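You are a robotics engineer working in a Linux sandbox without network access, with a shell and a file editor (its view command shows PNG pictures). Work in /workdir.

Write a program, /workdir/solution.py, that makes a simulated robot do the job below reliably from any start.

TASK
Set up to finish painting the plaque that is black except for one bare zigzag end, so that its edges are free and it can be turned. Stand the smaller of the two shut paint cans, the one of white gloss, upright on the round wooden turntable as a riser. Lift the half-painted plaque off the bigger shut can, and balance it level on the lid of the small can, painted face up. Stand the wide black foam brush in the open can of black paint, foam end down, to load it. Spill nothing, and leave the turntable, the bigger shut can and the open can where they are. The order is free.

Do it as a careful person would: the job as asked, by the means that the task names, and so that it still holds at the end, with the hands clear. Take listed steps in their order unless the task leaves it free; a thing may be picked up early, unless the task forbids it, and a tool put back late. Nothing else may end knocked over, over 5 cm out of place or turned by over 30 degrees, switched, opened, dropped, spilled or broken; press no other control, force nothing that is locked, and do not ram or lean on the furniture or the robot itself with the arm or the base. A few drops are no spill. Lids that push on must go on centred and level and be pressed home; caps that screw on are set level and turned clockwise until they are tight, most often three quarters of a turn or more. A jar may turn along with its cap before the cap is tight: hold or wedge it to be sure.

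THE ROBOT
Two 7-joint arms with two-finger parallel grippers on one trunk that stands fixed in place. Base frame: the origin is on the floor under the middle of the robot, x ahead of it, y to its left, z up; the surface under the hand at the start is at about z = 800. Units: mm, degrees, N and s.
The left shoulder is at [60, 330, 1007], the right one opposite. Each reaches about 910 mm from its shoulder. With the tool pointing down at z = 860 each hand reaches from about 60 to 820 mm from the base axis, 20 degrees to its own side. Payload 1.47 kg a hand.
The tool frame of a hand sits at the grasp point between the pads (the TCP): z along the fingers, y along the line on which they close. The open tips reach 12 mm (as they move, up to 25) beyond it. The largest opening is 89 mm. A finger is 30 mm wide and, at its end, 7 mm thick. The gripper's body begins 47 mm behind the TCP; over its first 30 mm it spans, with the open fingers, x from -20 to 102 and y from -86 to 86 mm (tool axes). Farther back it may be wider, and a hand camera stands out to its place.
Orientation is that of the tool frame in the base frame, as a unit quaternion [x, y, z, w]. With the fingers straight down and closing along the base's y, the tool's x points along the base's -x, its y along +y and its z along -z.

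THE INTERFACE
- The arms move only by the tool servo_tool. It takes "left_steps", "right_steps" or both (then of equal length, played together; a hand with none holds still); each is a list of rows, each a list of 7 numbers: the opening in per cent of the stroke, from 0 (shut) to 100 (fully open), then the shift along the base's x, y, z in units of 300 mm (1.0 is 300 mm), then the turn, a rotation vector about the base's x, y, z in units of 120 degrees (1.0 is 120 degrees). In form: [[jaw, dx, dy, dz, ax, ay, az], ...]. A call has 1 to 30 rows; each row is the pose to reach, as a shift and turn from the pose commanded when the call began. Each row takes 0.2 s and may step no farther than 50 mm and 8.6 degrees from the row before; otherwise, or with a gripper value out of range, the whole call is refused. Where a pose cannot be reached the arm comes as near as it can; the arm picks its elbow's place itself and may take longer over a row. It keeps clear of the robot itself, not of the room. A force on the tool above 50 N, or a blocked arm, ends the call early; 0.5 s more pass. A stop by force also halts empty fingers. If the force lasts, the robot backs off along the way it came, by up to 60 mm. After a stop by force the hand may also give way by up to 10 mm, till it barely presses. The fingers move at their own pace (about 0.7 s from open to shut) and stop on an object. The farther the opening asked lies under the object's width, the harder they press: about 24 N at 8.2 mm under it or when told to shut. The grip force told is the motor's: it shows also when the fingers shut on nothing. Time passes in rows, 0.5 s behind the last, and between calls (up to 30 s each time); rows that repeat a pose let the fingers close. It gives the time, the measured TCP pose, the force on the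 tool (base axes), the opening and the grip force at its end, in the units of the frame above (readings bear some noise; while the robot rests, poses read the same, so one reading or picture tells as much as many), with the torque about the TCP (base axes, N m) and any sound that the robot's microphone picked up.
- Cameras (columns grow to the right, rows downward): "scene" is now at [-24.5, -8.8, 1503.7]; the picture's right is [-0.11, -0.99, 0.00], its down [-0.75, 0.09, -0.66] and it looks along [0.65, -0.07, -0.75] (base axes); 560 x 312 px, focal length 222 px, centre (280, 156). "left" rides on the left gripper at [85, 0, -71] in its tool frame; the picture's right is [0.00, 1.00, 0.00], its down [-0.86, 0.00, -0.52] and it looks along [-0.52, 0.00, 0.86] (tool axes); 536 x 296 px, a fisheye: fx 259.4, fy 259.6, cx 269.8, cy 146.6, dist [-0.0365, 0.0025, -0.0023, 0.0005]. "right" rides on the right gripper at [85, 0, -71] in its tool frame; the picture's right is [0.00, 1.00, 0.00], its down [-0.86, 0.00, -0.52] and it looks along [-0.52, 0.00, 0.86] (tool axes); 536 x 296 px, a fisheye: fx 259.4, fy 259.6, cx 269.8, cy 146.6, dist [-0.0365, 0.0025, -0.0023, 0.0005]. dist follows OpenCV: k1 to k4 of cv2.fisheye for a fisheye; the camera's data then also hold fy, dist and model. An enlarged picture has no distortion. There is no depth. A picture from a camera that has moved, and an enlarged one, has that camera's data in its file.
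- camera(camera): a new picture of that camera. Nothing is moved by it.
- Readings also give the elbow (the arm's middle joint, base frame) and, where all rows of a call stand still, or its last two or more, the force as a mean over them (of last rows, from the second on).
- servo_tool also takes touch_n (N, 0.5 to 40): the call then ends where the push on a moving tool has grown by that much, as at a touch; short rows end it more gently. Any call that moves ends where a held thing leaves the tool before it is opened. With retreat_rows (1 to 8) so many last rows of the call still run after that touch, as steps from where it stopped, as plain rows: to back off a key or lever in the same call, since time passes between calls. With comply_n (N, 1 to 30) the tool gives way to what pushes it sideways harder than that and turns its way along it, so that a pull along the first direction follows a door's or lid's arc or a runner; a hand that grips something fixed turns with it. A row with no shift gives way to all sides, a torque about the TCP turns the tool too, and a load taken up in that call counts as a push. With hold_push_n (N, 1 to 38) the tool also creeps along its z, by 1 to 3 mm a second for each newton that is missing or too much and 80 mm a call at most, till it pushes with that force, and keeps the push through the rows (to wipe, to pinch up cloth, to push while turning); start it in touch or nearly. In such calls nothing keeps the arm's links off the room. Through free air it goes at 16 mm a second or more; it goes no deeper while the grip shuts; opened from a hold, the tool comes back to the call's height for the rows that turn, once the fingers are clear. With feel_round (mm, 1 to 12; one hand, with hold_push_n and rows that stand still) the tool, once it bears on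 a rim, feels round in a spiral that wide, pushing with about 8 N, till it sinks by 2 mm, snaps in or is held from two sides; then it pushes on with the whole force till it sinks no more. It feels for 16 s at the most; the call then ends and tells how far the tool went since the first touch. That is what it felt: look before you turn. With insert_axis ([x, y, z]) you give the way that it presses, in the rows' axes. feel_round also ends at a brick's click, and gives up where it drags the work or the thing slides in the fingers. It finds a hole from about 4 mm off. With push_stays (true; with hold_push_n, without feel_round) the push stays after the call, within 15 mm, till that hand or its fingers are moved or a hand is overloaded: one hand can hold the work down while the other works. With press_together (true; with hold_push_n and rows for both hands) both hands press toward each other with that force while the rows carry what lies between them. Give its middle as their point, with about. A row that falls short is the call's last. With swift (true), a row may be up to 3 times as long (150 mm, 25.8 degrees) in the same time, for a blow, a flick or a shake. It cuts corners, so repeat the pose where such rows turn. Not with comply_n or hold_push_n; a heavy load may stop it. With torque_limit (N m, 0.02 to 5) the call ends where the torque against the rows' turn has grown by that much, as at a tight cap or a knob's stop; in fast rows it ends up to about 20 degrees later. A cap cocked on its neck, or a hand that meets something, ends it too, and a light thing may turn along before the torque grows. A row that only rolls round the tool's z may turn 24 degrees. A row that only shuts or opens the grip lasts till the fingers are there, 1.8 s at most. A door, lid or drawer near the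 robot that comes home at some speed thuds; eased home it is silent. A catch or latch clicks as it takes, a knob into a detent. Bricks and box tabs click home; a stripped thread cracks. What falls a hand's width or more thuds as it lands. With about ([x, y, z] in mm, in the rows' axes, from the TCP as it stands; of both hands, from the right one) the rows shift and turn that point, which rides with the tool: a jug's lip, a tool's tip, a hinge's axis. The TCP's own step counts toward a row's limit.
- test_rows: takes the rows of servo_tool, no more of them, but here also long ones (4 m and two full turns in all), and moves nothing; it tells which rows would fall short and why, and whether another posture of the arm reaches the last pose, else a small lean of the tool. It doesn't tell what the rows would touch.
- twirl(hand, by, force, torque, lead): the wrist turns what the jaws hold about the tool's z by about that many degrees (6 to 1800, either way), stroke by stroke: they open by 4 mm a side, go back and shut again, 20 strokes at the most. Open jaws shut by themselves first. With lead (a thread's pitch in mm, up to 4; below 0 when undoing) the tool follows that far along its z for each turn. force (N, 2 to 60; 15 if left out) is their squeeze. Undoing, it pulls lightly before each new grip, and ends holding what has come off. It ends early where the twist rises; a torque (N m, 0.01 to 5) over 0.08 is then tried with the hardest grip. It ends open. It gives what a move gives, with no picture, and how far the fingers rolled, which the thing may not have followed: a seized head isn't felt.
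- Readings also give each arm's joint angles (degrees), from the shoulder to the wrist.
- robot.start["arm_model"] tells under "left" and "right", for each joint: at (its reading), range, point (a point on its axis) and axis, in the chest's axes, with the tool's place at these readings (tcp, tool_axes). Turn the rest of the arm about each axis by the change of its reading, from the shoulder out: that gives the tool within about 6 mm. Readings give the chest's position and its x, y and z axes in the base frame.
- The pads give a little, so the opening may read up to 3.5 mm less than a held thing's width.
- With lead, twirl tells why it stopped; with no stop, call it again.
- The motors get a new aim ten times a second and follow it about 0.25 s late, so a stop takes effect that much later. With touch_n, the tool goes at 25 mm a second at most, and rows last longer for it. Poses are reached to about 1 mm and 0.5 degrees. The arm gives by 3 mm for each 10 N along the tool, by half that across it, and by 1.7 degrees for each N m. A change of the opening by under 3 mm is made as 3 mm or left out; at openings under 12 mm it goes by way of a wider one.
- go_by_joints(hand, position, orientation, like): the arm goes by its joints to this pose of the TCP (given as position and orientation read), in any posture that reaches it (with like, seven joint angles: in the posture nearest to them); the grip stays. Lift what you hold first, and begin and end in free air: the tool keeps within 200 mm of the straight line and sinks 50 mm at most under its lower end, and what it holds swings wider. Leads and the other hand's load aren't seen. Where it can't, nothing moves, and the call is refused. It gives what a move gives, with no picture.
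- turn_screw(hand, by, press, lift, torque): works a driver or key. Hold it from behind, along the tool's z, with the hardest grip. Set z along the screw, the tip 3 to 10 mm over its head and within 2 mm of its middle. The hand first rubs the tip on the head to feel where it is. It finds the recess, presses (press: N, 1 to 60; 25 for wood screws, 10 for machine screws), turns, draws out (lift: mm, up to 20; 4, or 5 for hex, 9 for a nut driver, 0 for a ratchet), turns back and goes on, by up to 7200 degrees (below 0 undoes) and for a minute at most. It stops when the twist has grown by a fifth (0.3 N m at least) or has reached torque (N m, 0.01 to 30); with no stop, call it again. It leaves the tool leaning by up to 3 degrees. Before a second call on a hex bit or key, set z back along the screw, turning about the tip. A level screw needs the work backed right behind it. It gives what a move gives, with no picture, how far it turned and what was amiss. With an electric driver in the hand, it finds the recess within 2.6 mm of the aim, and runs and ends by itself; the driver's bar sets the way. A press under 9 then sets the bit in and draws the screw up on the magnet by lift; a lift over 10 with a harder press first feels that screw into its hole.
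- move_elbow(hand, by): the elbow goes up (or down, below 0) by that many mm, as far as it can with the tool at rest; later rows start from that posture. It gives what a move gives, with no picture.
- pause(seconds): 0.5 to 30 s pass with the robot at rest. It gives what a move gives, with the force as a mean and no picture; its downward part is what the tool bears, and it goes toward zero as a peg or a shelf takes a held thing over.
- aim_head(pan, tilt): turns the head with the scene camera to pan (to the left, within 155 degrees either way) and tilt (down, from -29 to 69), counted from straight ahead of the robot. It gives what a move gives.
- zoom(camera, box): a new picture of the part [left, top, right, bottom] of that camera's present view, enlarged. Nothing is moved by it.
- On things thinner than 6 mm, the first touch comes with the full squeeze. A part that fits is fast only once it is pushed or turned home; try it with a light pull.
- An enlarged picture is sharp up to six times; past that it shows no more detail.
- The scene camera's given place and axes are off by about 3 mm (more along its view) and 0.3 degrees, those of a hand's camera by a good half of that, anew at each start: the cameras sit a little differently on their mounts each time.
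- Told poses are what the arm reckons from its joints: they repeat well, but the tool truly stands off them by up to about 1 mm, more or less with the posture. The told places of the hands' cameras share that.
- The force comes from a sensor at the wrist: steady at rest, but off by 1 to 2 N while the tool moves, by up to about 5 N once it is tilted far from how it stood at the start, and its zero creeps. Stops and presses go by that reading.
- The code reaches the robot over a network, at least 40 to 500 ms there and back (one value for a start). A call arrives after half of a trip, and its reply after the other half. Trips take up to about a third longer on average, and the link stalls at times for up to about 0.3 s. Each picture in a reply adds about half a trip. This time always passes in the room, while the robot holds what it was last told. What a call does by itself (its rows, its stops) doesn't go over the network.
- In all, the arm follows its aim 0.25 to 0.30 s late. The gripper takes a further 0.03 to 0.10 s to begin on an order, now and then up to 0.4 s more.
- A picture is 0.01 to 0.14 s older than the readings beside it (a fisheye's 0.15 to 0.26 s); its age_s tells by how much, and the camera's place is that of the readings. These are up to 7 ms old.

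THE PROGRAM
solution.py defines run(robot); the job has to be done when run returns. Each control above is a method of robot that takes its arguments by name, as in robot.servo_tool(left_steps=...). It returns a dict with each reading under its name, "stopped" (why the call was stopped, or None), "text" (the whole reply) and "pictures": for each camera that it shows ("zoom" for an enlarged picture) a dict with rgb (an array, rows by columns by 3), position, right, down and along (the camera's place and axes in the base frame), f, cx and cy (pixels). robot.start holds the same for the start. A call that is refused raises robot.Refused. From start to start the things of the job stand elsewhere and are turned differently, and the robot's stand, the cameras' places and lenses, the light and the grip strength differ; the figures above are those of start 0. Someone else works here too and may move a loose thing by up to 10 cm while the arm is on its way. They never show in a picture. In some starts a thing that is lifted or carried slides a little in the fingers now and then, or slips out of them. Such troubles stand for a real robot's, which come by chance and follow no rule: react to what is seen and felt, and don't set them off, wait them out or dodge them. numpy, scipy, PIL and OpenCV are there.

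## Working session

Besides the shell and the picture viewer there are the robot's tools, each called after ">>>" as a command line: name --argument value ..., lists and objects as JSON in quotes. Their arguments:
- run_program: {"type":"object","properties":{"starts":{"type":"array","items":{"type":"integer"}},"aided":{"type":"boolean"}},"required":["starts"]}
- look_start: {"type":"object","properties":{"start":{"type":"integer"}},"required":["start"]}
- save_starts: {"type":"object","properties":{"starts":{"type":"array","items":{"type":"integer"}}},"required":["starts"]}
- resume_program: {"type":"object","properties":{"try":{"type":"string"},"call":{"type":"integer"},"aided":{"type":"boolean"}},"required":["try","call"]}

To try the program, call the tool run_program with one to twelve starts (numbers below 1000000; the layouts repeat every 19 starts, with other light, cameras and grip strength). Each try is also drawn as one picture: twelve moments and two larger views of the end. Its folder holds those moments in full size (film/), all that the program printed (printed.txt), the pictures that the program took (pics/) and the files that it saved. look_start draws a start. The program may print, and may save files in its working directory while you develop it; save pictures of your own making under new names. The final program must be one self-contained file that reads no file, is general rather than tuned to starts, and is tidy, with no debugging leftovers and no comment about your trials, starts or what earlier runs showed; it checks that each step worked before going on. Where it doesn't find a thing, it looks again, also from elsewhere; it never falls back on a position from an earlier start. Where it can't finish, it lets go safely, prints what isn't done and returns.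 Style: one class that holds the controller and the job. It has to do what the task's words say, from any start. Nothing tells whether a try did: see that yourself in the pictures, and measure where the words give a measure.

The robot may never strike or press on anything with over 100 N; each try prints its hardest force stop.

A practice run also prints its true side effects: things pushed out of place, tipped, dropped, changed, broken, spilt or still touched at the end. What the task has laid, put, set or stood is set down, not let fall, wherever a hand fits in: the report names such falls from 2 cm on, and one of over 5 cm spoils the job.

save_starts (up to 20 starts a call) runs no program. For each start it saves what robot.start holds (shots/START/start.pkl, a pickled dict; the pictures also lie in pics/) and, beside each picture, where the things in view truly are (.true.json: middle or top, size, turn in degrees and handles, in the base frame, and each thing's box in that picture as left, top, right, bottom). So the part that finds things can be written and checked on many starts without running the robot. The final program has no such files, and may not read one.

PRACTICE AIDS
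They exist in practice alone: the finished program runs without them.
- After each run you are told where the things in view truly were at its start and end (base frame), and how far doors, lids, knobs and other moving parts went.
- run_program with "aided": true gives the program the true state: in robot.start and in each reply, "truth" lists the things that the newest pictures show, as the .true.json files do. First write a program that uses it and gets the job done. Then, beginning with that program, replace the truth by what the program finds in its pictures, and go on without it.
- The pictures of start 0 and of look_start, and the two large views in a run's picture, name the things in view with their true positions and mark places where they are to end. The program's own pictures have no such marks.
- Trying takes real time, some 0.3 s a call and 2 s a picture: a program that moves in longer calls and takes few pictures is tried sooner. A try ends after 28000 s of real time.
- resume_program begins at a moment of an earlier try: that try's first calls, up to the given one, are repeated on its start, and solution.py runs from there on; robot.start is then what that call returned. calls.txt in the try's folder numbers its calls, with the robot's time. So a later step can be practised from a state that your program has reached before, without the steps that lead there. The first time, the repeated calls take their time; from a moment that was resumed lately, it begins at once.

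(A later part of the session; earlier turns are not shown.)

```bash
cd /workdir && cat job.py
```

```text
"""Set up for painting: small can on the turntable, plaque on that can, brush in the paint.

Lengths are in mm and angles in degrees, in the robot's base frame. A pose is a
position and a rotation matrix. Things are found by laying a picture flat on a plane
at their known height and matching their shape and colours there.
"""

from itertools import product

import cv2
import numpy as np
from scipy.spatial import cKDTree
from scipy.spatial.transform import Rotation

UP = np.array([0.0, 0.0, 1.0])
HANDS = ("left", "right")
SIDE = {"left": 1, "right": -1}
PARK = np.array([-55.0, -15, 0, 105, 0, 90, 35])  # joints: arm high, out of the head's view
WIDE = 88.0  # full opening of the jaws
TRANSIT = 1080.0  # height at which a hand passes over everything on the table
TRIES = 4
ROUND_ABOUT = (330, 450)  # how far along x and y one view is searched

TABLE = 800.0
TRAY_RADIUS, TRAY_DEPTH, TRAY_MAT, TRAY_RIM = 133.0, 28.0, TABLE + 57, TABLE + 67
SMALL_RADIUS, SMALL_HEIGHT = 37.5, 74.0
CAN_GRIP = 28.0  # how far under its lid the small can is held
BIG_RADIUS, BIG_HEIGHT = 55.5, 110.0
PAINT_RIM, PAINT_BAND, PAINT_FLOOR = TABLE + 109, 19.5, TABLE + 3
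PLAQUE_HALF = (200.0, 65.0, 9.5)
PLAQUE_FROM = TABLE + BIG_HEIGHT + 11  # height of the plaque's middle on the big can
PLAQUE_TO = TRAY_MAT + SMALL_HEIGHT + 10.5  # and on the small one
PLAQUE_GRIP, PLAQUE_CLEAR = 162.0, 245.0  # of a hand from the plaque's middle
PLAQUE_DRAW = 120.0  # how far one hand draws it aside to uncover the small can
HANDLE_HALF, BRUSH_TIP = 71.0, 142.0  # from the middle of the brush's handle
PINCH = np.array([0.0, 0.0, 17.0])  # where the handle lies between the pads, in tool axes


def unit(vector):
    return np.asarray(vector, float) / np.linalg.norm(vector)


def heading(angle):
    return np.array([np.cos(np.radians(angle)), np.sin(np.radians(angle)), 0.0])


def bearing(vector):
    return float(np.degrees(np.arctan2(vector[1], vector[0])))


def at_height(point, z):
    return np.array([point[0], point[1], z], float)


def apart(a, b):
    """Distance between two points as seen from above."""
    return float(np.hypot(a[0] - b[0], a[1] - b[1]))


def frame(z, x):
    """The rotation with this z axis and an x axis as near to x as can be."""
    z = unit(z)
    x = unit(x - z * np.dot(x, z))
    return np.column_stack([x, np.cross(z, x), z])


def turn(vector):
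    return Rotation.from_rotvec(vector, degrees=True).as_matrix()


def turn_between(first, second):
    return Rotation.from_matrix(second @ first.T).as_rotvec(degrees=True)


class PaintingSetUp:
    """The controller and the job. A step that goes wrong raises RuntimeError."""

    def __init__(self, robot):
        self.robot = robot
        self.now = dict(robot.start)
        self.jaw = dict.fromkeys(HANDS, WIDE)
        self.taken = {}  # for each hand that holds something, the pose in which it took it
        self.arm, self.mount = {}, {}
        chest = np.array(robot.start["chest position"])
        for hand in HANDS:
            arm = {key: np.array(value) for key, value in robot.start["arm_model"][hand].items()}
            arm["point"], arm["tcp"] = arm["point"] + chest, arm["tcp"] + chest
            arm["axis"] = np.array([unit(axis) for axis in arm["axis"]])
            arm["tool_axes"] = frame(arm["tool_axes"][2], arm["tool_axes"][0])
            self.arm[hand] = arm
            position, axes = self.pose(hand)
            camera = robot.start["pictures"][hand]
            self.mount[hand] = (axes.T @ (camera["position"] - position),
                                axes.T @ frame(camera["along"], camera["right"]))
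        self.turntable = self.big_can = self.paint = self.plaque = self.small_can = None
        self.brush, self.views, self.clutter = None, [], np.empty((0, 3))

    # ---------------------------------------------------------------- kinematics

    def pose(self, hand):
        return (np.array(self.now[f"{hand}_position"]),
                Rotation.from_quat(self.now[f"{hand}_orientation"]).as_matrix())

    def joints(self, hand):
        return np.array(self.now[f"{hand}_joint angles"])

    def homeward(self, hand, point):
        """The level direction from a point to the hand's shoulder."""
        return heading(bearing(self.arm[hand]["point"][0] - point))

    def forward(self, hand, joints):
        """The tool's position and axes, and each joint's point and axis."""
        arm = self.arm[hand]
        axes, shift, points, spindles = np.eye(3), np.zeros(3), [], []
        turns = turn(arm["axis"] * (joints - arm["at"])[:, None])
        for point, axis, rotation in zip(arm["point"], arm["axis"], turns):
            points.append(axes @ point + shift)
            spindles.append(axes @ axis)
            shift, axes = shift + axes @ (point - rotation @ point), axes @ rotation
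        return (axes @ arm["tcp"] + shift, axes @ arm["tool_axes"],
                np.array(points), np.array(spindles))

    def inverse(self, hand, position, axes, seed):
        """Joint angles near the seed that reach a pose, or None."""
        joints = np.array(seed, float)
        low, high = self.arm[hand]["range"].T
        for step in range(50):
            tip, tool, points, spindles = self.forward(hand, joints)
            error = np.r_[(position - tip) / 300, np.radians(turn_between(tool, axes))]
            if step >= 20 and np.linalg.norm(error) < 2e-3:
                return joints
            jacobian = np.vstack([np.cross(spindles, tip - points).T / 300, spindles.T])
            solver = jacobian.T @ np.linalg.inv(jacobian @ jacobian.T + 5e-4 * np.eye(6))
            change = np.degrees(solver @ error)
            if step < 20:
                pull = (seed - joints) * [0.15, 0.15, 0.5, 0.15, 0.15, 0.15, 0]
                change += (np.eye(7) - solver @ jacobian) @ pull
            change *= 20 / max(20, abs(change).max())
            joints = np.clip(joints + change, low + 3, high - 3)
        return None

    def posture(self, hand, position, axes):
        """The plainest elbow-up posture that reaches a pose, or None."""
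        outward = -self.homeward(hand, position - 247 * axes[:, 2])
        swing = -SIDE[hand] * bearing(outward)
        pitch = np.degrees(np.arcsin(np.clip(axes[:, 2] @ outward, -1, 1)))
        for elbow in (0, 25, -25):
            seeds = [np.array([swing, 15, elbow, 100, twist, 65 - pitch, roll])
                     for twist, roll in product((0, 70), (-120, 0, 120))]
            found = [self.inverse(hand, position, axes, seed) for seed in seeds]
            found = [joints for joints in found if joints is not None and abs(joints[2]) < 95]
            if found:
                return min(found, key=lambda joints: abs(joints) @ [0, 0, 1, 0, 0.5, 0, 0.3])
        return None

    # ---------------------------------------------------------------- motion

    def call(self, control, **arguments):
        reply = getattr(self.robot, control)(**arguments)
        self.now.update(reply)
        if self.taken and "left the tool" in (reply.get("stopped") or ""):
            raise RuntimeError("it slipped out of the fingers")
        return reply

    def servo(self, goals, step=35.0, **guard):
        """Move hands in straight lines to their poses. Tells whether they were stopped."""
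        ways = {}
        for hand, (position, axes) in goals.items():
            here, tool = self.pose(hand)
            ways[hand] = np.r_[position - here, turn_between(tool, axes)]
        rows = max(max(np.linalg.norm(way[:3]) / step, np.linalg.norm(way[3:]) / 6, 1)
                   for way in ways.values())
        calls = int(np.ceil(rows / 30))
        shares = np.linspace(0, 1 / calls, int(np.ceil(rows / calls)) + 1)[1:]
        scale = np.repeat([300.0, 120.0], 3)
        steps = {f"{hand}_steps": [[self.jaw[hand] / 0.89, *(share * way / scale).tolist()]
                                   for share in shares] for hand, way in ways.items()}
        return any(self.call("servo_tool", **steps, **guard)["stopped"] for _ in range(calls))

    def move(self, goals, step=35.0, **guard):
        """A move that has to arrive."""
        if self.servo(goals, step, **guard):
            raise RuntimeError("a hand met something on its way")
        if any(np.linalg.norm(self.pose(hand)[0] - goal[0]) > 8 for hand, goal in goals.items()):
            raise RuntimeError("a hand fell short of its aim")

    def shifted(self, hands, shift):
        return {hand: (self.pose(hand)[0] + shift, self.pose(hand)[1]) for hand in hands}

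    def grip(self, hands, opening):
        self.jaw.update(dict.fromkeys(hands, opening))
        rows = [[opening / 0.89, 0, 0, 0, 0, 0, 0]] * 3
        self.call("servo_tool", **{f"{hand}_steps": rows for hand in hands})

    def take(self, hands, width):
        """Shut the hands on a thing of this width."""
        self.grip(hands, 0.0)
        if any(abs(self.now[f"{hand}_width"] - width) > 4.5 for hand in hands):
            raise RuntimeError("the fingers did not shut on it")
        self.taken.update({hand: self.pose(hand) for hand in hands})

    def release(self, hands):
        """Open first just off the thing, so that it is left at rest, then wide of it."""
        width = max(self.now[f"{hand}_width"] for hand in hands)
        for hand in hands:
            self.taken.pop(hand, None)
        for gap in (6, 30):
            self.grip(hands, min(WIDE, width + gap))

    def travel(self, hand, goal):
        """Go to a posture in short hops by the joints, high above the table."""
        start = self.joints(hand)
        hops = int(np.ceil((abs(goal - start) * [1, 1, 1, 1, 1, 1, 0.4]).max() / 45 - 0.02))
        for hop in range(1, hops + 1):
            joints = start + (goal - start) * hop / hops
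            position, axes = self.forward(hand, joints)[:2]
            if hop < hops:
                position[2] = max(position[2], TRANSIT + 20)
            try:
                stopped = self.call("go_by_joints", hand=hand, position=position.tolist(),
                                    orientation=Rotation.from_matrix(axes).as_quat().tolist(),
                                    like=joints.tolist())["stopped"]
            except self.robot.Refused:
                stopped = self.servo({hand: (position, axes)})
            if stopped:
                raise RuntimeError("an arm met something on its way")

    def rise(self, hand):
        position, axes = self.pose(hand)
        if position[2] < TRANSIT - 10:
            inward = self.homeward(hand, position)
            reach = apart(position, self.arm[hand]["point"][0])
            for z, pull in ((max(position[2], TRANSIT - 100), 0), (TRANSIT, max(0, reach - 620))):
                self.servo({hand: (at_height(position + pull * inward, z), axes)})

    def approach(self, hand, position, axes):
        """Come to a pose from above."""
        self.rise(hand)
        for pull in (0, 40, 80, 120):
            above = at_height(position + pull * self.homeward(hand, position),
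                              max(position[2], TRANSIT))
            joints = self.posture(hand, above, axes)
            if joints is not None:
                self.travel(hand, joints)
                return self.move({hand: (position, axes)})
        raise RuntimeError("it is out of reach")

    def withdraw(self, hands):
        """Draw open hands back from what they held and up."""
        goals = {}
        for hand in hands:
            position, axes = self.pose(hand)
            goals[hand] = (position - 85 * axes[:, 2], axes)
        self.servo(goals, step=20)
        for hand in hands:
            self.rise(hand)

    def let_go(self, hands):
        """Set what the hands still hold back where they took it, and get them clear."""
        holding = {hand: self.taken[hand] for hand in hands
                   if hand in self.taken and self.now[f"{hand}_width"] > 5}
        for hand in hands:
            self.taken.pop(hand, None)
        if any(apart(self.pose(hand)[0], pose[0]) > 10 for hand, pose in holding.items()):
            self.servo(self.shifted(holding, (25 if len(holding) > 1 else 120) * UP))
            self.servo({hand: (at_height(position, self.pose(hand)[0][2]), axes)
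                        for hand, (position, axes) in holding.items()})
        if holding:
            self.servo(holding, step=8, touch_n=4)
        low = [hand for hand in hands if hand in holding or self.pose(hand)[0][2] < TRANSIT - 60]
        if low:
            self.release(low)
            self.withdraw(low)

    def park(self, hands=HANDS):
        for hand in hands:
            self.rise(hand)
            self.travel(hand, PARK)

    # ---------------------------------------------------------------- room to move

    @staticmethod
    def hand_spheres(position, axes, opening):
        """The gripper, its camera and the wrist as rows of x, y, z and radius."""
        spheres = [(0, 0, -65, 26), (0, 0, -105, 45), (0, 0, -145, 46), (0, 0, -190, 50),
                   (0, 0, -235, 50), (0, 0, -270, 50), (90, 0, -81, 27), (55, 0, -95, 22),
                   (-47, 0, -100, 24)]
        finger = [(x, opening / 2 + 4, z, 8) for x in (-8, 8) for z in (0, 18 - opening / 8)]
        finger += [(0, opening / 2 + 9, -10, 16), (0, opening / 2 + 14, -28, 17),
                   (0, 36 + 0.35 * opening, -47, 21), (0, 28, -65, 26)]
        spheres = np.vstack([spheres, finger, np.multiply(finger, [1, -1, 1, 1])])
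        return np.column_stack([position + spheres[:, :3] @ axes.T, spheres[:, 3]])

    def arm_spheres(self, hand, joints):
        points, spindles = self.forward(hand, joints)[2:]
        forearm = points[4] + np.outer(np.arange(50, 301, 50), spindles[4])
        wrist = points[5] + np.outer((-20, 20), spindles[5])
        upper = np.linspace(points[0], points[3], 6)
        return np.vstack([np.c_[forearm, np.full(6, 48)], np.c_[wrist, np.full(2, 50)],
                          np.c_[upper, np.full(6, 70)]])

    @staticmethod
    def cylinder(centre, radius, top):
        rings = [(r, top) for r in np.arange(radius, 0, -8)]
        rings += [(radius, z) for z in np.arange(top - 8, TABLE, -8)]
        return np.array([at_height(centre + r * heading(angle), z) for r, z in rings
                         for angle in np.arange(0, 360, 400 / r)])

    @staticmethod
    def slab(centre, yaw):
        ticks = [np.linspace(-half, half, int(half / 4) + 1) for half in PLAQUE_HALF]
        return centre + np.array(list(product(*ticks))) @ turn(yaw * UP).T

    def obstacles(self, plaque, with_small_can=False):
        """Points on all that stands on the table, with the plaque at the given place."""
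        clouds = [self.slab(*plaque), self.clutter, self.cylinder(self.paint, BIG_RADIUS, PAINT_RIM),
                  self.cylinder(self.turntable, TRAY_RADIUS, TRAY_RIM),
                  self.cylinder(self.big_can, BIG_RADIUS, TABLE + BIG_HEIGHT)]
        if with_small_can and self.small_can is not None:
< truncated lines 321-656 >
        near = self.small_can if self.small_can is not None else self.big_can - [0, 350, 0]
        lid = self.seek(self.hover_over_can, "right", near, spots=2)
        if lid is not None and self.can_grasp(lid)[0] > 8:
            return self.carry_can(lid)

        self.park(["right"])
        self.take_plaque(["left"])
        home, held = self.plaque, self.taken["left"]
        aside = -PLAQUE_DRAW * held[1][:, 2]
        try:
            self.plaque = (home[0] + aside, home[1])
            self.move({"left": (held[0] + aside + 1.5 * UP, held[1])}, step=15)
            lid = self.seek(self.hover_over_can, "right", near)
            if lid is None:
                raise RuntimeError("the small can is not to be seen")
            self.carry_can(lid)
        finally:
            self.let_go(["right"])
            self.park(["right"])
            self.servo({"left": held}, step=15)
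            self.plaque = home
            self.let_go(["left"])

    def can_stands(self):
        """Whether the head sees the can's lid level over the middle of the turntable."""
        view = self.look_head(self.turntable + 30 * UP, 300)
        centre = self.find_turntable(view, self.turntable, 60)
        lid = self.find_lid(view, self.turntable + SMALL_HEIGHT * UP, 80)
        if lid is None or centre is None:
            return False
        self.small_can = lid
        return apart(lid, centre) < 18

    # ---------------------------------------------------------------- the plaque

    @staticmethod
    def plaque_ends(hands, centre, yaw, out=PLAQUE_GRIP, toe=0.0):
        """Level poses at the plaque's ends, the left one with its wrist turned in by toe."""
        goals = {}
        for hand in hands:
            way = heading(yaw) * np.sign(heading(yaw)[1]) * SIDE[hand]
            axes = frame(-way, np.array([-1.0, 0, 0]))
            goals[hand] = (centre + out * way, turn((hand == "left") * toe * UP) @ axes)
        return goals

    def see_plaque(self, near, yaw):
        view = self.look_head(near, 330)
        return self.find_plaque(view, near, 130, yaw + np.arange(-36, 37, 6))

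    def take_plaque(self, hands, toe=0.0):
        """Slide the open fingers over the plaque's ends and shut them."""
        for look in range(TRIES):
            before, seen = self.plaque, self.see_plaque(*self.plaque)
            if seen is None:
                raise RuntimeError("the plaque is not where it can be taken")
            self.plaque = seen
            if look and apart(seen[0], before[0]) < 10:
                break
            for hand, pose in self.plaque_ends(hands, *seen, PLAQUE_CLEAR, toe).items():
                self.jaw[hand] = 50.0
                self.approach(hand, *pose)
        self.move(self.plaque_ends(hands, *self.plaque, toe=toe), step=8, touch_n=6)
        self.take(hands, 2 * PLAQUE_HALF[2])

    def balance_plaque(self):
        """Lift the plaque by both ends and set it down with its middle over the small can."""
        goal, yaw = at_height(self.small_can, PLAQUE_TO), self.plaque[1]
        obstacles = cKDTree(self.cylinder(self.paint, BIG_RADIUS, PAINT_RIM))

        def room(toe):
            pose = self.plaque_ends(["left"], goal, yaw, toe=toe)["left"]
            return min(20, self.clearance(obstacles, self.hand_spheres(*pose, 50.0)))

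        self.take_plaque(HANDS, max((0.0, 10.0, 20.0), key=room))
        centre, yaw = self.plaque
        high = goal + 25 * UP
        self.move(self.shifted(HANDS, (high[2] - centre[2]) * UP), step=15)
        self.move(self.shifted(HANDS, high - at_height(centre, high[2])), step=25)
        seen = self.see_plaque(high, yaw)
        if seen is not None and 3 < apart(seen[0], high) < 50:
            self.move(self.shifted(HANDS, high - seen[0]), step=15)
        self.move(self.shifted(HANDS, -13 * UP), step=8)
        if not self.servo(self.shifted(HANDS, -22 * UP), step=2, touch_n=3):
            raise RuntimeError("the plaque did not come down on the small can")
        self.release(HANDS)
        self.plaque = (goal, yaw)
        self.withdraw(HANDS)

    def plaque_balanced(self):
        """Whether the head sees the plaque at the height and place of the can's lid."""
        goal = at_height(self.small_can, PLAQUE_TO)
        seen = self.see_plaque(goal, self.plaque[1])
        return seen is not None and apart(seen[0], goal) < 15

    # ---------------------------------------------------------------- the brush

    def measure_brush(self, view, spot):
        """Find the brush in a view, then fix its handle in space from two views of the hand."""
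        rough = self.find_brush(view, spot)
        if rough is None:
            return None
        target = rough[0] + 30 * rough[1]
        pose = self.viewpoint("left", target, 30 * self.homeward("left", target) + 390 * UP)
        if pose is None:
            return None
        normals, crossing, pull = [], np.zeros((3, 3)), np.zeros(3)
        for side in (-70, 70):
            self.jaw["left"] = WIDE
            self.approach("left", pose[0] + side * np.cross(UP, rough[1]), pose[1])
            self.views.append(self.look_hand("left"))
            seen = self.find_brush(self.views[-1], rough[0], 130)
            if seen is None:
                return None
            eye = self.views[-1]["position"]
            ray = unit(seen[0] - HANDLE_HALF * seen[1] - eye)
            normals.append(unit(np.cross(ray, seen[1])))
            crossing += np.eye(3) - np.outer(ray, ray)
            pull += eye - ray * (ray @ eye)
        way = unit(np.cross(*normals))
        way *= np.sign(way @ seen[1])
        middle = np.linalg.solve(crossing, pull) + HANDLE_HALF * way
        if abs(way[2]) > 0.6 or not -10 < middle[2] - TABLE < 90:
            return None
        return (seen[0], seen[1]) if middle[2] < TABLE + 15 else (middle, way)

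    def brush_grasps(self, brush, plaque):
        """Ways to take the handle, best first: merit, the tool's pose, the reach to the foam."""
        middle, way = brush
        obstacles = self.obstacles(plaque, with_small_can=True)
        foam = [[*middle + along * way + across * unit(np.cross(UP, way)), 10]
                for along, across in product((80, 105, 135), (-30, 0, 30))]
        headroom = self.clearance(cKDTree(self.slab(*plaque)), np.array(foam), 150 * UP)
        square = frame(way * way[2] - UP, -way)
        grasps = []
        for along, tilt in product((-40, -30, -20, -10, 0), (0, 12, -12, -24)):
            axes = turn(tilt * square[:, 1]) @ square
            position = middle + along * way - axes @ PINCH
            gap = self.clearance(obstacles, self.hand_spheres(position, axes, 35.0), 150 * UP)
            merit = min(gap, headroom, 20) - abs(along + 20) / 10 - abs(tilt) / 4
            grasps.append((merit, position, axes, BRUSH_TIP - along))
        return sorted(grasps, key=lambda grasp: -grasp[0])

    def take_brush(self):
        """Pick the brush up by its handle. Gives the reach from the pads to the foam's tip."""
        near = self.brush[0] if self.brush is not None else self.paint - [200, 0, 0]
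        brush = self.seek(self.measure_brush, "left", near)
        if brush is None:
            raise RuntimeError("the wide brush is not to be seen")
        self.brush = brush
        self.map_clutter(self.views)
        for merit, position, axes, reach in self.brush_grasps(brush, self.plaque):
            if merit < -6:
                raise RuntimeError("there is no room for the hand round the brush")
            if self.posture("left", position + 100 * UP, axes) is not None:
                break
        self.approach("left", position + 140 * UP, axes)
        seen = self.match_brush(self.look_hand("left"), brush[0], 40, range(-20, 21, 5), 22,
                                frame(-axes[:, 2], brush[1]))
        if seen is None or abs((seen[0] - brush[0]) @ axes[:, 1]) > 9 or apart(seen[0], brush[0]) > 20:
            raise RuntimeError("the brush has moved")
        self.jaw["left"] = 35.0
        self.move({"left": (position + 35 * UP, axes)}, step=20)
        if self.servo({"left": (position - 8 * UP, axes)}, step=3, touch_n=4):
            if self.pose("left")[0][2] > position[2] + 10:
                raise RuntimeError("the fingers met something beside the brush")
            self.servo(self.shifted(["left"], 2.5 * UP))
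        self.take(["left"], 11.0)
        self.move(self.shifted(["left"], 60 * UP), step=20)
        self.rise("left")
        return reach

    def brush_in_hand(self, reach):
        """Show the brush to the head. Gives the way and the reach to its tip, in tool axes."""
        axes = frame(heading(-55) - 0.2 * UP, UP)
        self.approach("left", at_height(self.turntable + [-50, 400, 0], TRANSIT + 50), axes)
        position, axes = self.pose("left")
        pinch, plane = position + axes @ PINCH, frame(axes[:, 1], -axes[:, 0])
        middle = pinch - (reach - BRUSH_TIP) * axes[:, 0]
        seen = self.match_brush(self.look_head(middle - 30 * UP, 330), middle, 45,
                                range(-50, 51, 5), 8, plane)
        if seen is None:
            raise RuntimeError("the brush is not to be seen in the hand")
        measured = (seen[0] - pinch) @ seen[1] + BRUSH_TIP
        return axes.T @ seen[1], measured if abs(measured - reach) > 9 else reach

    def dip_poses(self, way, reach, azimuth, lean):
        """Tool poses with the foam over the mouth, just through it, and on the can's floor."""
        out, entry = heading(azimuth), min(lean, 12)
        mouth, slope = self.paint, np.tan(np.radians(entry))
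        poses = []
        for tip, angle in ((mouth + 25 * (UP + slope * out), entry),
                           (mouth - 75 * (UP + slope * out), entry),
                           (at_height(mouth, PAINT_FLOOR), lean)):
            down = -UP * np.cos(np.radians(angle)) - out * np.sin(np.radians(angle))
            axes = frame(down, np.cross(out, UP)) @ frame(way, np.array([0, 1.0, 0])).T
            poses.append((tip - axes @ (PINCH + reach * way), axes))
        return poses

    def plan_dip(self, way, reach):
        """The dip from the side that leaves the arm most room."""
        obstacles = self.obstacles(self.plaque, with_small_can=True)
        straight = bearing(-self.homeward("left", self.paint))
        plans = []
        for lean, swing in product((18, 9, 0), (0, 12, -12, 24, -24, 36, -36, 48)):
            poses = self.dip_poses(way, reach, straight + swing, lean)
            first = self.posture("left", *poses[0])
            last = None if first is None else self.inverse("left", *poses[-1], first)
            if last is None or min(first[3], last[3]) < 42:
                continue
            spheres = np.vstack([self.hand_spheres(*poses[-1], 11.0)[1:8],
                                 self.arm_spheres("left", last)])
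            gap = self.clearance(obstacles, spheres)
            if gap > 30:
                return poses
            plans.append((gap - abs(swing) / 6 + lean / 4, poses))
        if not plans or max(merit for merit, _ in plans) < 0:
            raise RuntimeError("the arm has no room to dip the brush")
        return max(plans, key=lambda plan: plan[0])[1]

    def handle_outline(self):
        """Where the hand's own camera sees the handle between the fingers."""
        view = self.look_hand("left")
        return view["pale"][:, int(view["cx"]) - 20:int(view["cx"]) + 20] > 0.5

    def load_brush(self):
        """Take the brush by its handle and lower it, foam first, to the floor of the open can."""
        self.views = [self.look_head(self.paint - [150, 0, 100], 700)]
        rough = self.find_paint(self.views[0], self.paint, 130)
        view = self.look_down("left", self.paint if rough is None else rough, 330)
        mouth = view and self.find_paint(view, self.paint, 130)
        if mouth is None:
            raise RuntimeError("the open can is not to be seen from the hand")
        self.paint = mouth
        self.views.append(view)

        reach = self.take_brush()
        for _ in range(TRIES):
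            way, reach = self.brush_in_hand(reach)
            outline = self.handle_outline()
            over, through, floor = self.plan_dip(way, reach)
            self.approach("left", *over)
            now = self.handle_outline()
            print("outline", outline.sum(), now.sum(), (outline ^ now).sum())
            break
        self.move({"left": through}, step=8, touch_n=3.5)
        self.servo({"left": floor}, step=4, touch_n=3.5)
        self.release(["left"])
        self.withdraw(["left"])

    def brush_stands(self):
        """Whether the head sees the handle rising out of the open can's mouth."""
        view = self.look_head(self.paint + 30 * UP, 250)
        return True

    # ---------------------------------------------------------------- the job

    def attempt(self, step, check):
        """Do a step until its check passes, clearing the hands after each go."""
        for _ in range(TRIES):
            try:
                step()
                finished = True
            except (RuntimeError, self.robot.Refused) as trouble:
                print(f"{step.__name__}: {trouble}")
                finished = False
                self.let_go(HANDS)
            self.park()
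            if finished and check():
                return True
        return False

    def brush_goes_first(self):
        """Whether the plaque is less in the brush's way now than when on the turntable."""
        if self.brush is None:
            return False
        later = (at_height(self.turntable, PLAQUE_TO), self.plaque[1])
        now, then = (self.brush_grasps(self.brush, plaque)[0][0] for plaque in (self.plaque, later))
        return now >= then - 1

    def work(self):
        done = dict.fromkeys(("can", "plaque", "brush"), False)
        try:
            self.park()
            self.survey()
            if self.brush_goes_first():
                done["brush"] = self.attempt(self.load_brush, self.brush_stands)
            done["can"] = self.attempt(self.stand_can, self.can_stands)
            if done["can"]:
                done["plaque"] = self.attempt(self.balance_plaque, self.plaque_balanced)
            if not done["brush"]:
                done["brush"] = self.attempt(self.load_brush, self.brush_stands)
            done["plaque"] = done["plaque"] and self.plaque_balanced()
            done["brush"] = done["brush"] and self.brush_stands()
        except (RuntimeError, self.robot.Refused) as trouble:
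            print(f"stopped: {trouble}")
            self.let_go(HANDS)
        for part, text in (("can", "the small can does not stand on the turntable"),
                           ("plaque", "the plaque is not balanced on the small can"),
                           ("brush", "the wide brush does not stand in the black paint")):
            if not done[part]:
                print(f"not done: {text}")


def run(robot):
    PaintingSetUp(robot).work()
```

```bash
cd /workdir && cat dev.py off.py mont.py && ls runs | tail -20 && for s in 3 8 15; do echo "== $s"; cat runs/011_start$s/log.txt; done
```

```text
import sys,pickle,os,traceback; sys.path.insert(0,'/workdir')
from job import *
np.set_printoptions(precision=0,suppress=True,linewidth=200)
NAMES={'white enamel can':'can','wide foam brush':'brush','half-painted plaque':'plaque','black enamel can':'paint','varnish can':'varnish'}
class Dev(PaintingSetUp):
    n=0; LOG=open('log.txt','w',buffering=1)
    def log(s,*a): print(f'[{s.n} t={s.now["t"]}]',*a,file=s.LOG)
    def say(s,*a): print(f'[{s.n}]',*a); s.log(*a)
    def P(s,n): t=s.T.get(n); return np.full(3,np.nan) if t is None else np.array(t.get('centre',t.get('top')))
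    def call(s,control,**k):
        if not s.n: s.T={t['name']:t for t in s.now.get('truth') or []}; s.rel={}; s.saved=[]
        s.n+=1
        try: r=getattr(s.robot,control)(**k)
        except s.robot.Refused as e: s.log('refused',control,e); raise
        s.now.update(r)
        for l in r['text'].split('\n'):
            if 'leant' in l or 'heard' in l: s.say(control,l)
        if r.get('stopped'): (s.log if 'as much as was asked' in r['stopped'] else s.say)('stopped',control,r['stopped'][:70],s.pose('left')[0],s.pose('right')[0])
        for t in r.get('truth') or []:
            o=s.T.get(t['name']); s.T[t['name']]=t; nm=NAMES.get(t['name'])
            if not nm or not o: continue
            c=np.array(t['centre']); h=[h for h,(p,R) in s.taken.items() if {'can':74,'brush':11,'plaque':19}.get(nm,-99)-4<s.now[h+'_width']<{'can':74,'brush':11,'plaque':19}.get(nm,-99)+4]
            if h:
                p,R=s.pose(h[0]); loc=R.T@(c-p); rel=s.rel.setdefault(nm,loc)
                if np.linalg.norm(loc-rel)>4: s.say(control,'slid',nm,rel,loc,t['tilt']); s.rel[nm]=loc
            else:
                s.rel.pop(nm,None)
                if np.linalg.norm(c-o['centre'])>2.5: (s.log if np.linalg.norm(c-o['centre'])<20 else s.say)(control,'moved',nm,o['centre'],c,t['yaw'],t['tilt'])
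        if s.taken and 'left the tool' in (r.get('stopped') or ''): raise RuntimeError('it slipped out of the fingers')
        return r
    def develop(s,p):
        s.saved.append(dict(p,n=s.n,arms={h:(s.joints(h),*s.pose(h),s.now[h+'_width']) for h in HANDS},truth=dict(s.T),by=[f.name for f in traceback.extract_stack()[-6:-1]])); return super().develop(p)
    def match(s,*a,**k): r=super().match(*a,**k); s.sc=r[0]; return r
    def find_turntable(s,*a): r=super().find_turntable(*a); s.log('turntable',None if r is None else r-s.P('turntable'),round(s.sc,2)); return r
    def find_paint(s,*a): r=super().find_paint(*a); s.log('paint',None if r is None else (r-s.P('black enamel can'))[:2],round(s.sc,2)); return r
    def find_plaque(s,*a): r=super().find_plaque(*a); s.log('plaque',r and (r[0]-s.P('half-painted plaque'),r[1]),round(s.sc,2)); return r
    def find_lid(s,*a): r=super().find_lid(*a); s.log('lid',None if r is None else r-s.P('white enamel can')-[0,0,38],round(float(s.last_score),2)); return r
    def berr(s,r):
        t=s.T.get('wide foam brush')
        if r is None or t is None: return r
        h=heading(t['yaw']); e=r[0]+21*r[1]-t['centre']; return 'along %.0f across %.0f z %.0f yaw %.1f slope %.1f'%(e@h,e@np.cross(UP,h),e[2],(bearing(r[1])-t['yaw']+180)%360-180,np.degrees(np.arcsin(r[1][2])))
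    def match_brush(s,*a,**k): r=super().match_brush(*a,**k); s.log('brush',s.berr(r),round(s.sc,2)); return r
    def measure_brush(s,*a): r=super().measure_brush(*a); s.log('measured',s.berr(r)); return r
    def brush_in_hand(s,*a):
        r=super().brush_in_hand(*a); p,R=s.pose('left'); s.log('in hand pitch %.1f reach %.0f'%(np.degrees(np.arctan2(r[0][2],-r[0][0])),r[1]),'centre est',PINCH+(r[1]-121)*r[0],'true',R.T@(s.P('wide foam brush')-p)); return r
    def brush_grasps(s,*a): r=super().brush_grasps(*a); s.log('grasp merit %.0f reach %.0f z'%(r[0][0],r[0][3]),r[0][2][:,2]*100); return r
    def can_grasp(s,*a): r=super().can_grasp(*a); s.log('can grasp',round(r[0]),round(bearing(r[1][:,0]))); return r
    def plan_dip(s,*a): r=super().plan_dip(*a); s.log('dip',round(bearing(r[2][1][:,2])),r[2][1][2,2].round(2),s.posture('left',*r[0])); return r
    def map_clutter(s,v): super().map_clutter(v); s.log('clutter',len(s.clutter)); np.save('clutter.npy',s.clutter)
    def attempt(s,step,check): s.log('==',step.__name__); return super().attempt(step,check)
def run(robot):
    s=Dev(robot)
    try: s.work()
    finally: pickle.dump(dict(V=s.saved,start=dict(robot.start)),open('views.pkl','wb'))
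import types,time,importlib,sys
from vis0 import load,TP
import mont
from job import *
np.set_printoptions(precision=1,suppress=True,linewidth=220)
class Off(PaintingSetUp):
    def match(s,*a,**k):
        r=super().match(*a,**k); s.sc=r[0]; return r
    def dev(s,v):
        for h,(q,p,R,w) in v['arms'].items():
            s.now[h+'_position']=p; s.now[h+'_orientation']=Rotation.from_matrix(R).as_quat(); s.now[h+'_joint angles']=q; s.now[h+'_width']=w
        return s.develop(v)
def mk(D): return Off(types.SimpleNamespace(start=D['start']))
def err(p,t): return 'None      ' if p is None else '%4.0f %4.0f '%tuple((p-t)[:2])
import cv2,sys,glob,numpy as np,os
def mont(ims,cols,out='/workdir/v/a.png',w=560,h=312,labels=None):
    L=[]
    for i,im in enumerate(ims):
        s=min(w/im.shape[1],h/im.shape[0]); im=cv2.resize(im,None,fx=s,fy=s,interpolation=cv2.INTER_AREA if s<1 else cv2.INTER_CUBIC)
        c=np.zeros((h,w,3),np.uint8); c[:im.shape[0],:im.shape[1]]=im[:h,:w]
        if labels: cv2.putText(c,str(labels[i]),(4,16),0,.5,(0,0,255),1)
        L.append(c)
    while len(L)%cols: L.append(np.zeros((h,w,3),np.uint8))
    cv2.imwrite(out,np.vstack([np.hstack(L[i:i+cols]) for i in range(0,len(L),cols)]))
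if __name__=='__main__':
    d=glob.glob(f'/workdir/runs/{sys.argv[1]}*')[0]
    fs=[f for a in sys.argv[3:] for f in sorted(glob.glob(f'{d}/pics/{a}*.png'))]
    mont([cv2.imread(f) for f in fs],int(sys.argv[2]),labels=[os.path.basename(f) for f in fs])
009_start1
009_start15
009_start2
009_start7
009_start9
010_start0
010_start10
010_start11
010_start12
010_start13
010_start14
010_start16
010_start17
010_start2
010_start4
010_start5
010_start6
011_start15
011_start3
011_start8
== 3
[8 t=13.1] turntable [11. -0.  0.] 0.56
[10 t=14.7] paint [4. 4.] 0.74
[12 t=16.2] plaque (array([ 1.,  4., -0.]), 90.0) 0.34
[14 t=19.1] brush along -4 across -4 z 0 yaw -1.0 slope 0.0 0.81
[14 t=19.1] grasp merit 20 reach 162 z [   0.    0. -100.]
[14 t=19.1] grasp merit 20 reach 162 z [   0.    0. -100.]
[14 t=19.1] == load_brush
[16 t=23.1] paint [3. 4.] 0.69
[20 t=29.1] paint None 0.43
[25 t=35.3] paint [3. 4.] 0.69
[29 t=41.2] paint None 0.45
[34 t=47.3] paint [3. 4.] 0.69
[38 t=52.4] paint None 0.45
[43 t=58.5] paint [3. 4.] 0.69
[47 t=64.4] paint None 0.44
[50 t=68.6] == stand_can
[54 t=72.4] turntable None 0.12
[58 t=77.7] lid None 0.43
[58 t=77.7] lid None 0.43
[62 t=83.8] lid None 0.36
[62 t=83.8] lid None 0.42
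[66 t=90.3] lid None 0.18
[66 t=90.3] lid None 0.37
[69 t=92.8] lid None 0.16
[69 t=92.8] lid [-0. -3. -0.] 0.69
[69 t=92.8] can grasp 25 -90
[69 t=92.8] can grasp 25 -90
[72 t=95.9] lid [-0. -2. -0.] 0.75
[72 t=95.9] can grasp 25 -90
[72 t=95.9] can grasp 25 -90
[79 t=110.3] stopped servo_tool stopped in row 12 (right hand): the force on the tool changed by as mu [ 285.  652. 1134.] [ 594. -240.  902.]
[88 t=121.5] turntable [11. -1.  0.] 0.58
[88 t=121.5] lid [ 6.  1. -0.] 0.75
[88 t=121.5] == balance_plaque
[90 t=123.0] plaque (array([ 0.,  4., -0.]), 90.0) 0.35
[98 t=135.1] plaque (array([ 1.,  3., -0.]), 90.0) 0.35
[104 t=147.9] plaque None 0.13
[106 t=152.0] stopped servo_tool stopped in row 9 (right hand): the force on the tool changed by as muc [602. -74. 942.] [ 601. -398.  941.]
[119 t=170.5] plaque (array([17.,  3., -1.]), 90.0) 0.27
[121 t=172.3] plaque (array([17.,  3., -1.]), 90.0) 0.27
[130 t=187.4] plaque (array([17.,  6., -1.]), 90.0) 0.27
[136 t=196.9] plaque None 0.14
[138 t=200.9] stopped servo_tool stopped in row 9 (left hand): the force on the tool changed by as much [602. -74. 942.] [ 602. -398.  942.]
[152 t=221.3] plaque (array([17.,  2., -1.]), 90.0) 0.27
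[152 t=221.3] == load_brush
[154 t=223.6] paint [3. 4.] 0.68
[158 t=228.7] paint None 0.45
[163 t=234.0] paint [3. 4.] 0.68
[167 t=240.0] paint None 0.44
[172 t=246.1] paint [3. 4.] 0.68
[176 t=252.0] paint None 0.44
[181 t=258.1] paint [3. 4.] 0.68
[185 t=263.4] paint None 0.45
[190 t=270.2] plaque (array([17.,  2., -1.]), 90.0) 0.28
== 8
[8 t=13.1] turntable [ 5. -4.  0.] 0.73
[11 t=15.8] paint [ 5. -1.] 0.72
[14 t=18.3] plaque (array([-2.,  0., -0.]), 90.0) 0.34
[17 t=22.3] brush None 0.18
[21 t=29.1] brush along 0 across -6 z -14 yaw -3.0 slope 0.0 0.73
[21 t=29.1] grasp merit 20 reach 162 z [   0.    0. -100.]
[21 t=29.1] grasp merit -11 reach 162 z [ 15. -14. -98.]
[21 t=29.1] == load_brush
[23 t=33.3] paint None 0.42
[26 t=35.6] paint None 0.3
[31 t=42.0] paint [ 5. -1.] 0.68
[35 t=47.2] paint None 0.29
[40 t=53.6] paint [ 5. -1.] 0.68
[44 t=58.8] paint None 0.29
[49 t=64.5] paint [ 5. -1.] 0.68
[53 t=69.1] paint None 0.29
[56 t=74.3] == stand_can
[60 t=78.3] turntable None 0.12
[64 t=84.3] lid None 0.44
[64 t=84.3] lid [-1. -0. -0.] 0.64
[64 t=84.3] can grasp 21 -135
[64 t=84.3] can grasp 21 -135
[68 t=90.6] lid [ 2. -1. -0.] 0.75
[68 t=90.6] can grasp 20 -135
[68 t=90.6] can grasp 20 -135
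[75 t=106.1] stopped servo_tool stopped in row 10 (right hand): the force on the tool changed by as mu [ 286.  651. 1134.] [ 589. -294.  904.]
[76 t=107.6] servo_tool moved can [589.0, -294.0, 894.0] [ 591. -296.  894.] -161.0 1
[77 t=109.0] servo_tool moved can [591.0, -296.0, 894.0] [ 593. -298.  893.] -161.0 0
[85 t=119.6] turntable [ 6. -4.  0.] 0.76
[85 t=119.6] lid [ 1. -3.  0.] 0.73
[85 t=119.6] == balance_plaque
[87 t=121.3] plaque (array([-3.,  1., -0.]), 90.0) 0.35
[95 t=135.3] plaque (array([-2.,  1., -0.]), 90.0) 0.36
[101 t=148.5] plaque None 0.13
[103 t=152.7] stopped servo_tool stopped in row 8 (right hand): the force on the tool changed by as muc [ 595. -139.  942.] [ 594. -463.  942.]
[117 t=174.1] plaque (array([11.,  4., -1.]), 90.0) 0.28
[117 t=174.1] == load_brush
[119 t=176.7] paint [ 5. -1.] 0.7
[123 t=181.9] paint None 0.29
[128 t=187.6] paint [ 5. -1.] 0.7
[132 t=192.1] paint None 0.29
[137 t=197.8] paint [ 5. -1.] 0.7
[141 t=202.4] paint None 0.28
[146 t=208.8] paint [ 5. -1.] 0.7
[150 t=214.0] paint None 0.29
[155 t=221.0] plaque (array([11.,  4., -1.]), 90.0) 0.28
== 15
[9 t=14.9] turntable [ 8. -8.  0.] 0.62
[12 t=17.9] paint [ 7. -4.] 0.74
[15 t=20.8] plaque (array([-2., -3., -0.]), 90.0) 0.3
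[18 t=25.1] brush along 1 across 7 z 0 yaw 2.0 slope 0.0 0.84
[18 t=25.1] grasp merit 20 reach 162 z [   0.    0. -100.]
[18 t=25.1] grasp merit -6 reach 162 z [   0.    0. -100.]
[18 t=25.1] == load_brush
[20 t=29.3] paint [ 6. -4.] 0.7
[24 t=35.8] paint None 0.36
[29 t=42.9] paint [ 6. -4.] 0.7
[33 t=48.6] paint None 0.37
[38 t=55.6] paint [ 6. -4.] 0.7
[42 t=61.5] paint None 0.37
[47 t=68.6] paint [ 6. -4.] 0.7
[51 t=74.3] paint None 0.36
[54 t=80.1] == stand_can
[58 t=84.3] turntable None 0.12
[62 t=90.8] lid None 0.43
[62 t=90.8] lid None 0.4
[66 t=97.7] lid None 0.37
[66 t=97.7] lid None 0.41
[70 t=105.7] lid None 0.15
[70 t=105.7] lid None 0.22
[73 t=109.1] lid None 0.16
[73 t=109.1] lid None 0.33
[76 t=113.2] plaque (array([-3., -2., -0.]), 90.0) 0.3
[81 t=121.9] plaque (array([-3., -2., -0.]), 90.0) 0.3
[87 t=134.0] lid None 0.43
[87 t=134.0] lid [-1. -2.  0.] 0.7
[87 t=134.0] can grasp 9 -60
[87 t=134.0] can grasp 9 -60
[91 t=139.8] lid [-0. -4. -0.] 0.73
[91 t=139.8] can grasp 11 -60
[98 t=155.9] stopped servo_tool stopped in row 11 (right hand): the force on the tool changed by as mu [327. 250. 921.] [ 592. -297.  903.]
[117 t=186.1] turntable [ 7. -8.  0.] 0.66
[117 t=186.1] lid [ 3. -5. -0.] 0.73
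[117 t=186.1] == balance_plaque
[119 t=188.0] plaque (array([-3., -2., -0.]), 90.0) 0.33
[127 t=201.8] plaque (array([-3., -2., -0.]), 90.0) 0.33
[133 t=216.4] plaque None 0.12
[135 t=221.0] stopped servo_tool stopped in row 9 (left hand): the force on the tool changed by as much [ 595. -138.  942.] [ 596. -462.  941.]
[149 t=244.2] plaque (array([12.,  4., -1.]), 92.0) 0.25
[151 t=246.4] plaque (array([12.,  4., -1.]), 92.0) 0.25
[172 t=284.6] plaque (array([12.,  4., -1.]), 92.0) 0.25
[193 t=322.0] plaque (array([12.,  4., -1.]), 92.0) 0.25
[212 t=358.3] == load_brush
[214 t=359.9] paint [ 6. -4.] 0.72
[218 t=367.0] paint None 0.36
[222 t=373.7] paint [ 6. -4.] 0.71
[226 t=378.9] paint None 0.36
[230 t=385.6] paint [ 6. -4.] 0.71
[234 t=392.9] paint None 0.35
[238 t=398.9] paint [ 6. -4.] 0.71
[242 t=404.6] paint None 0.36
```

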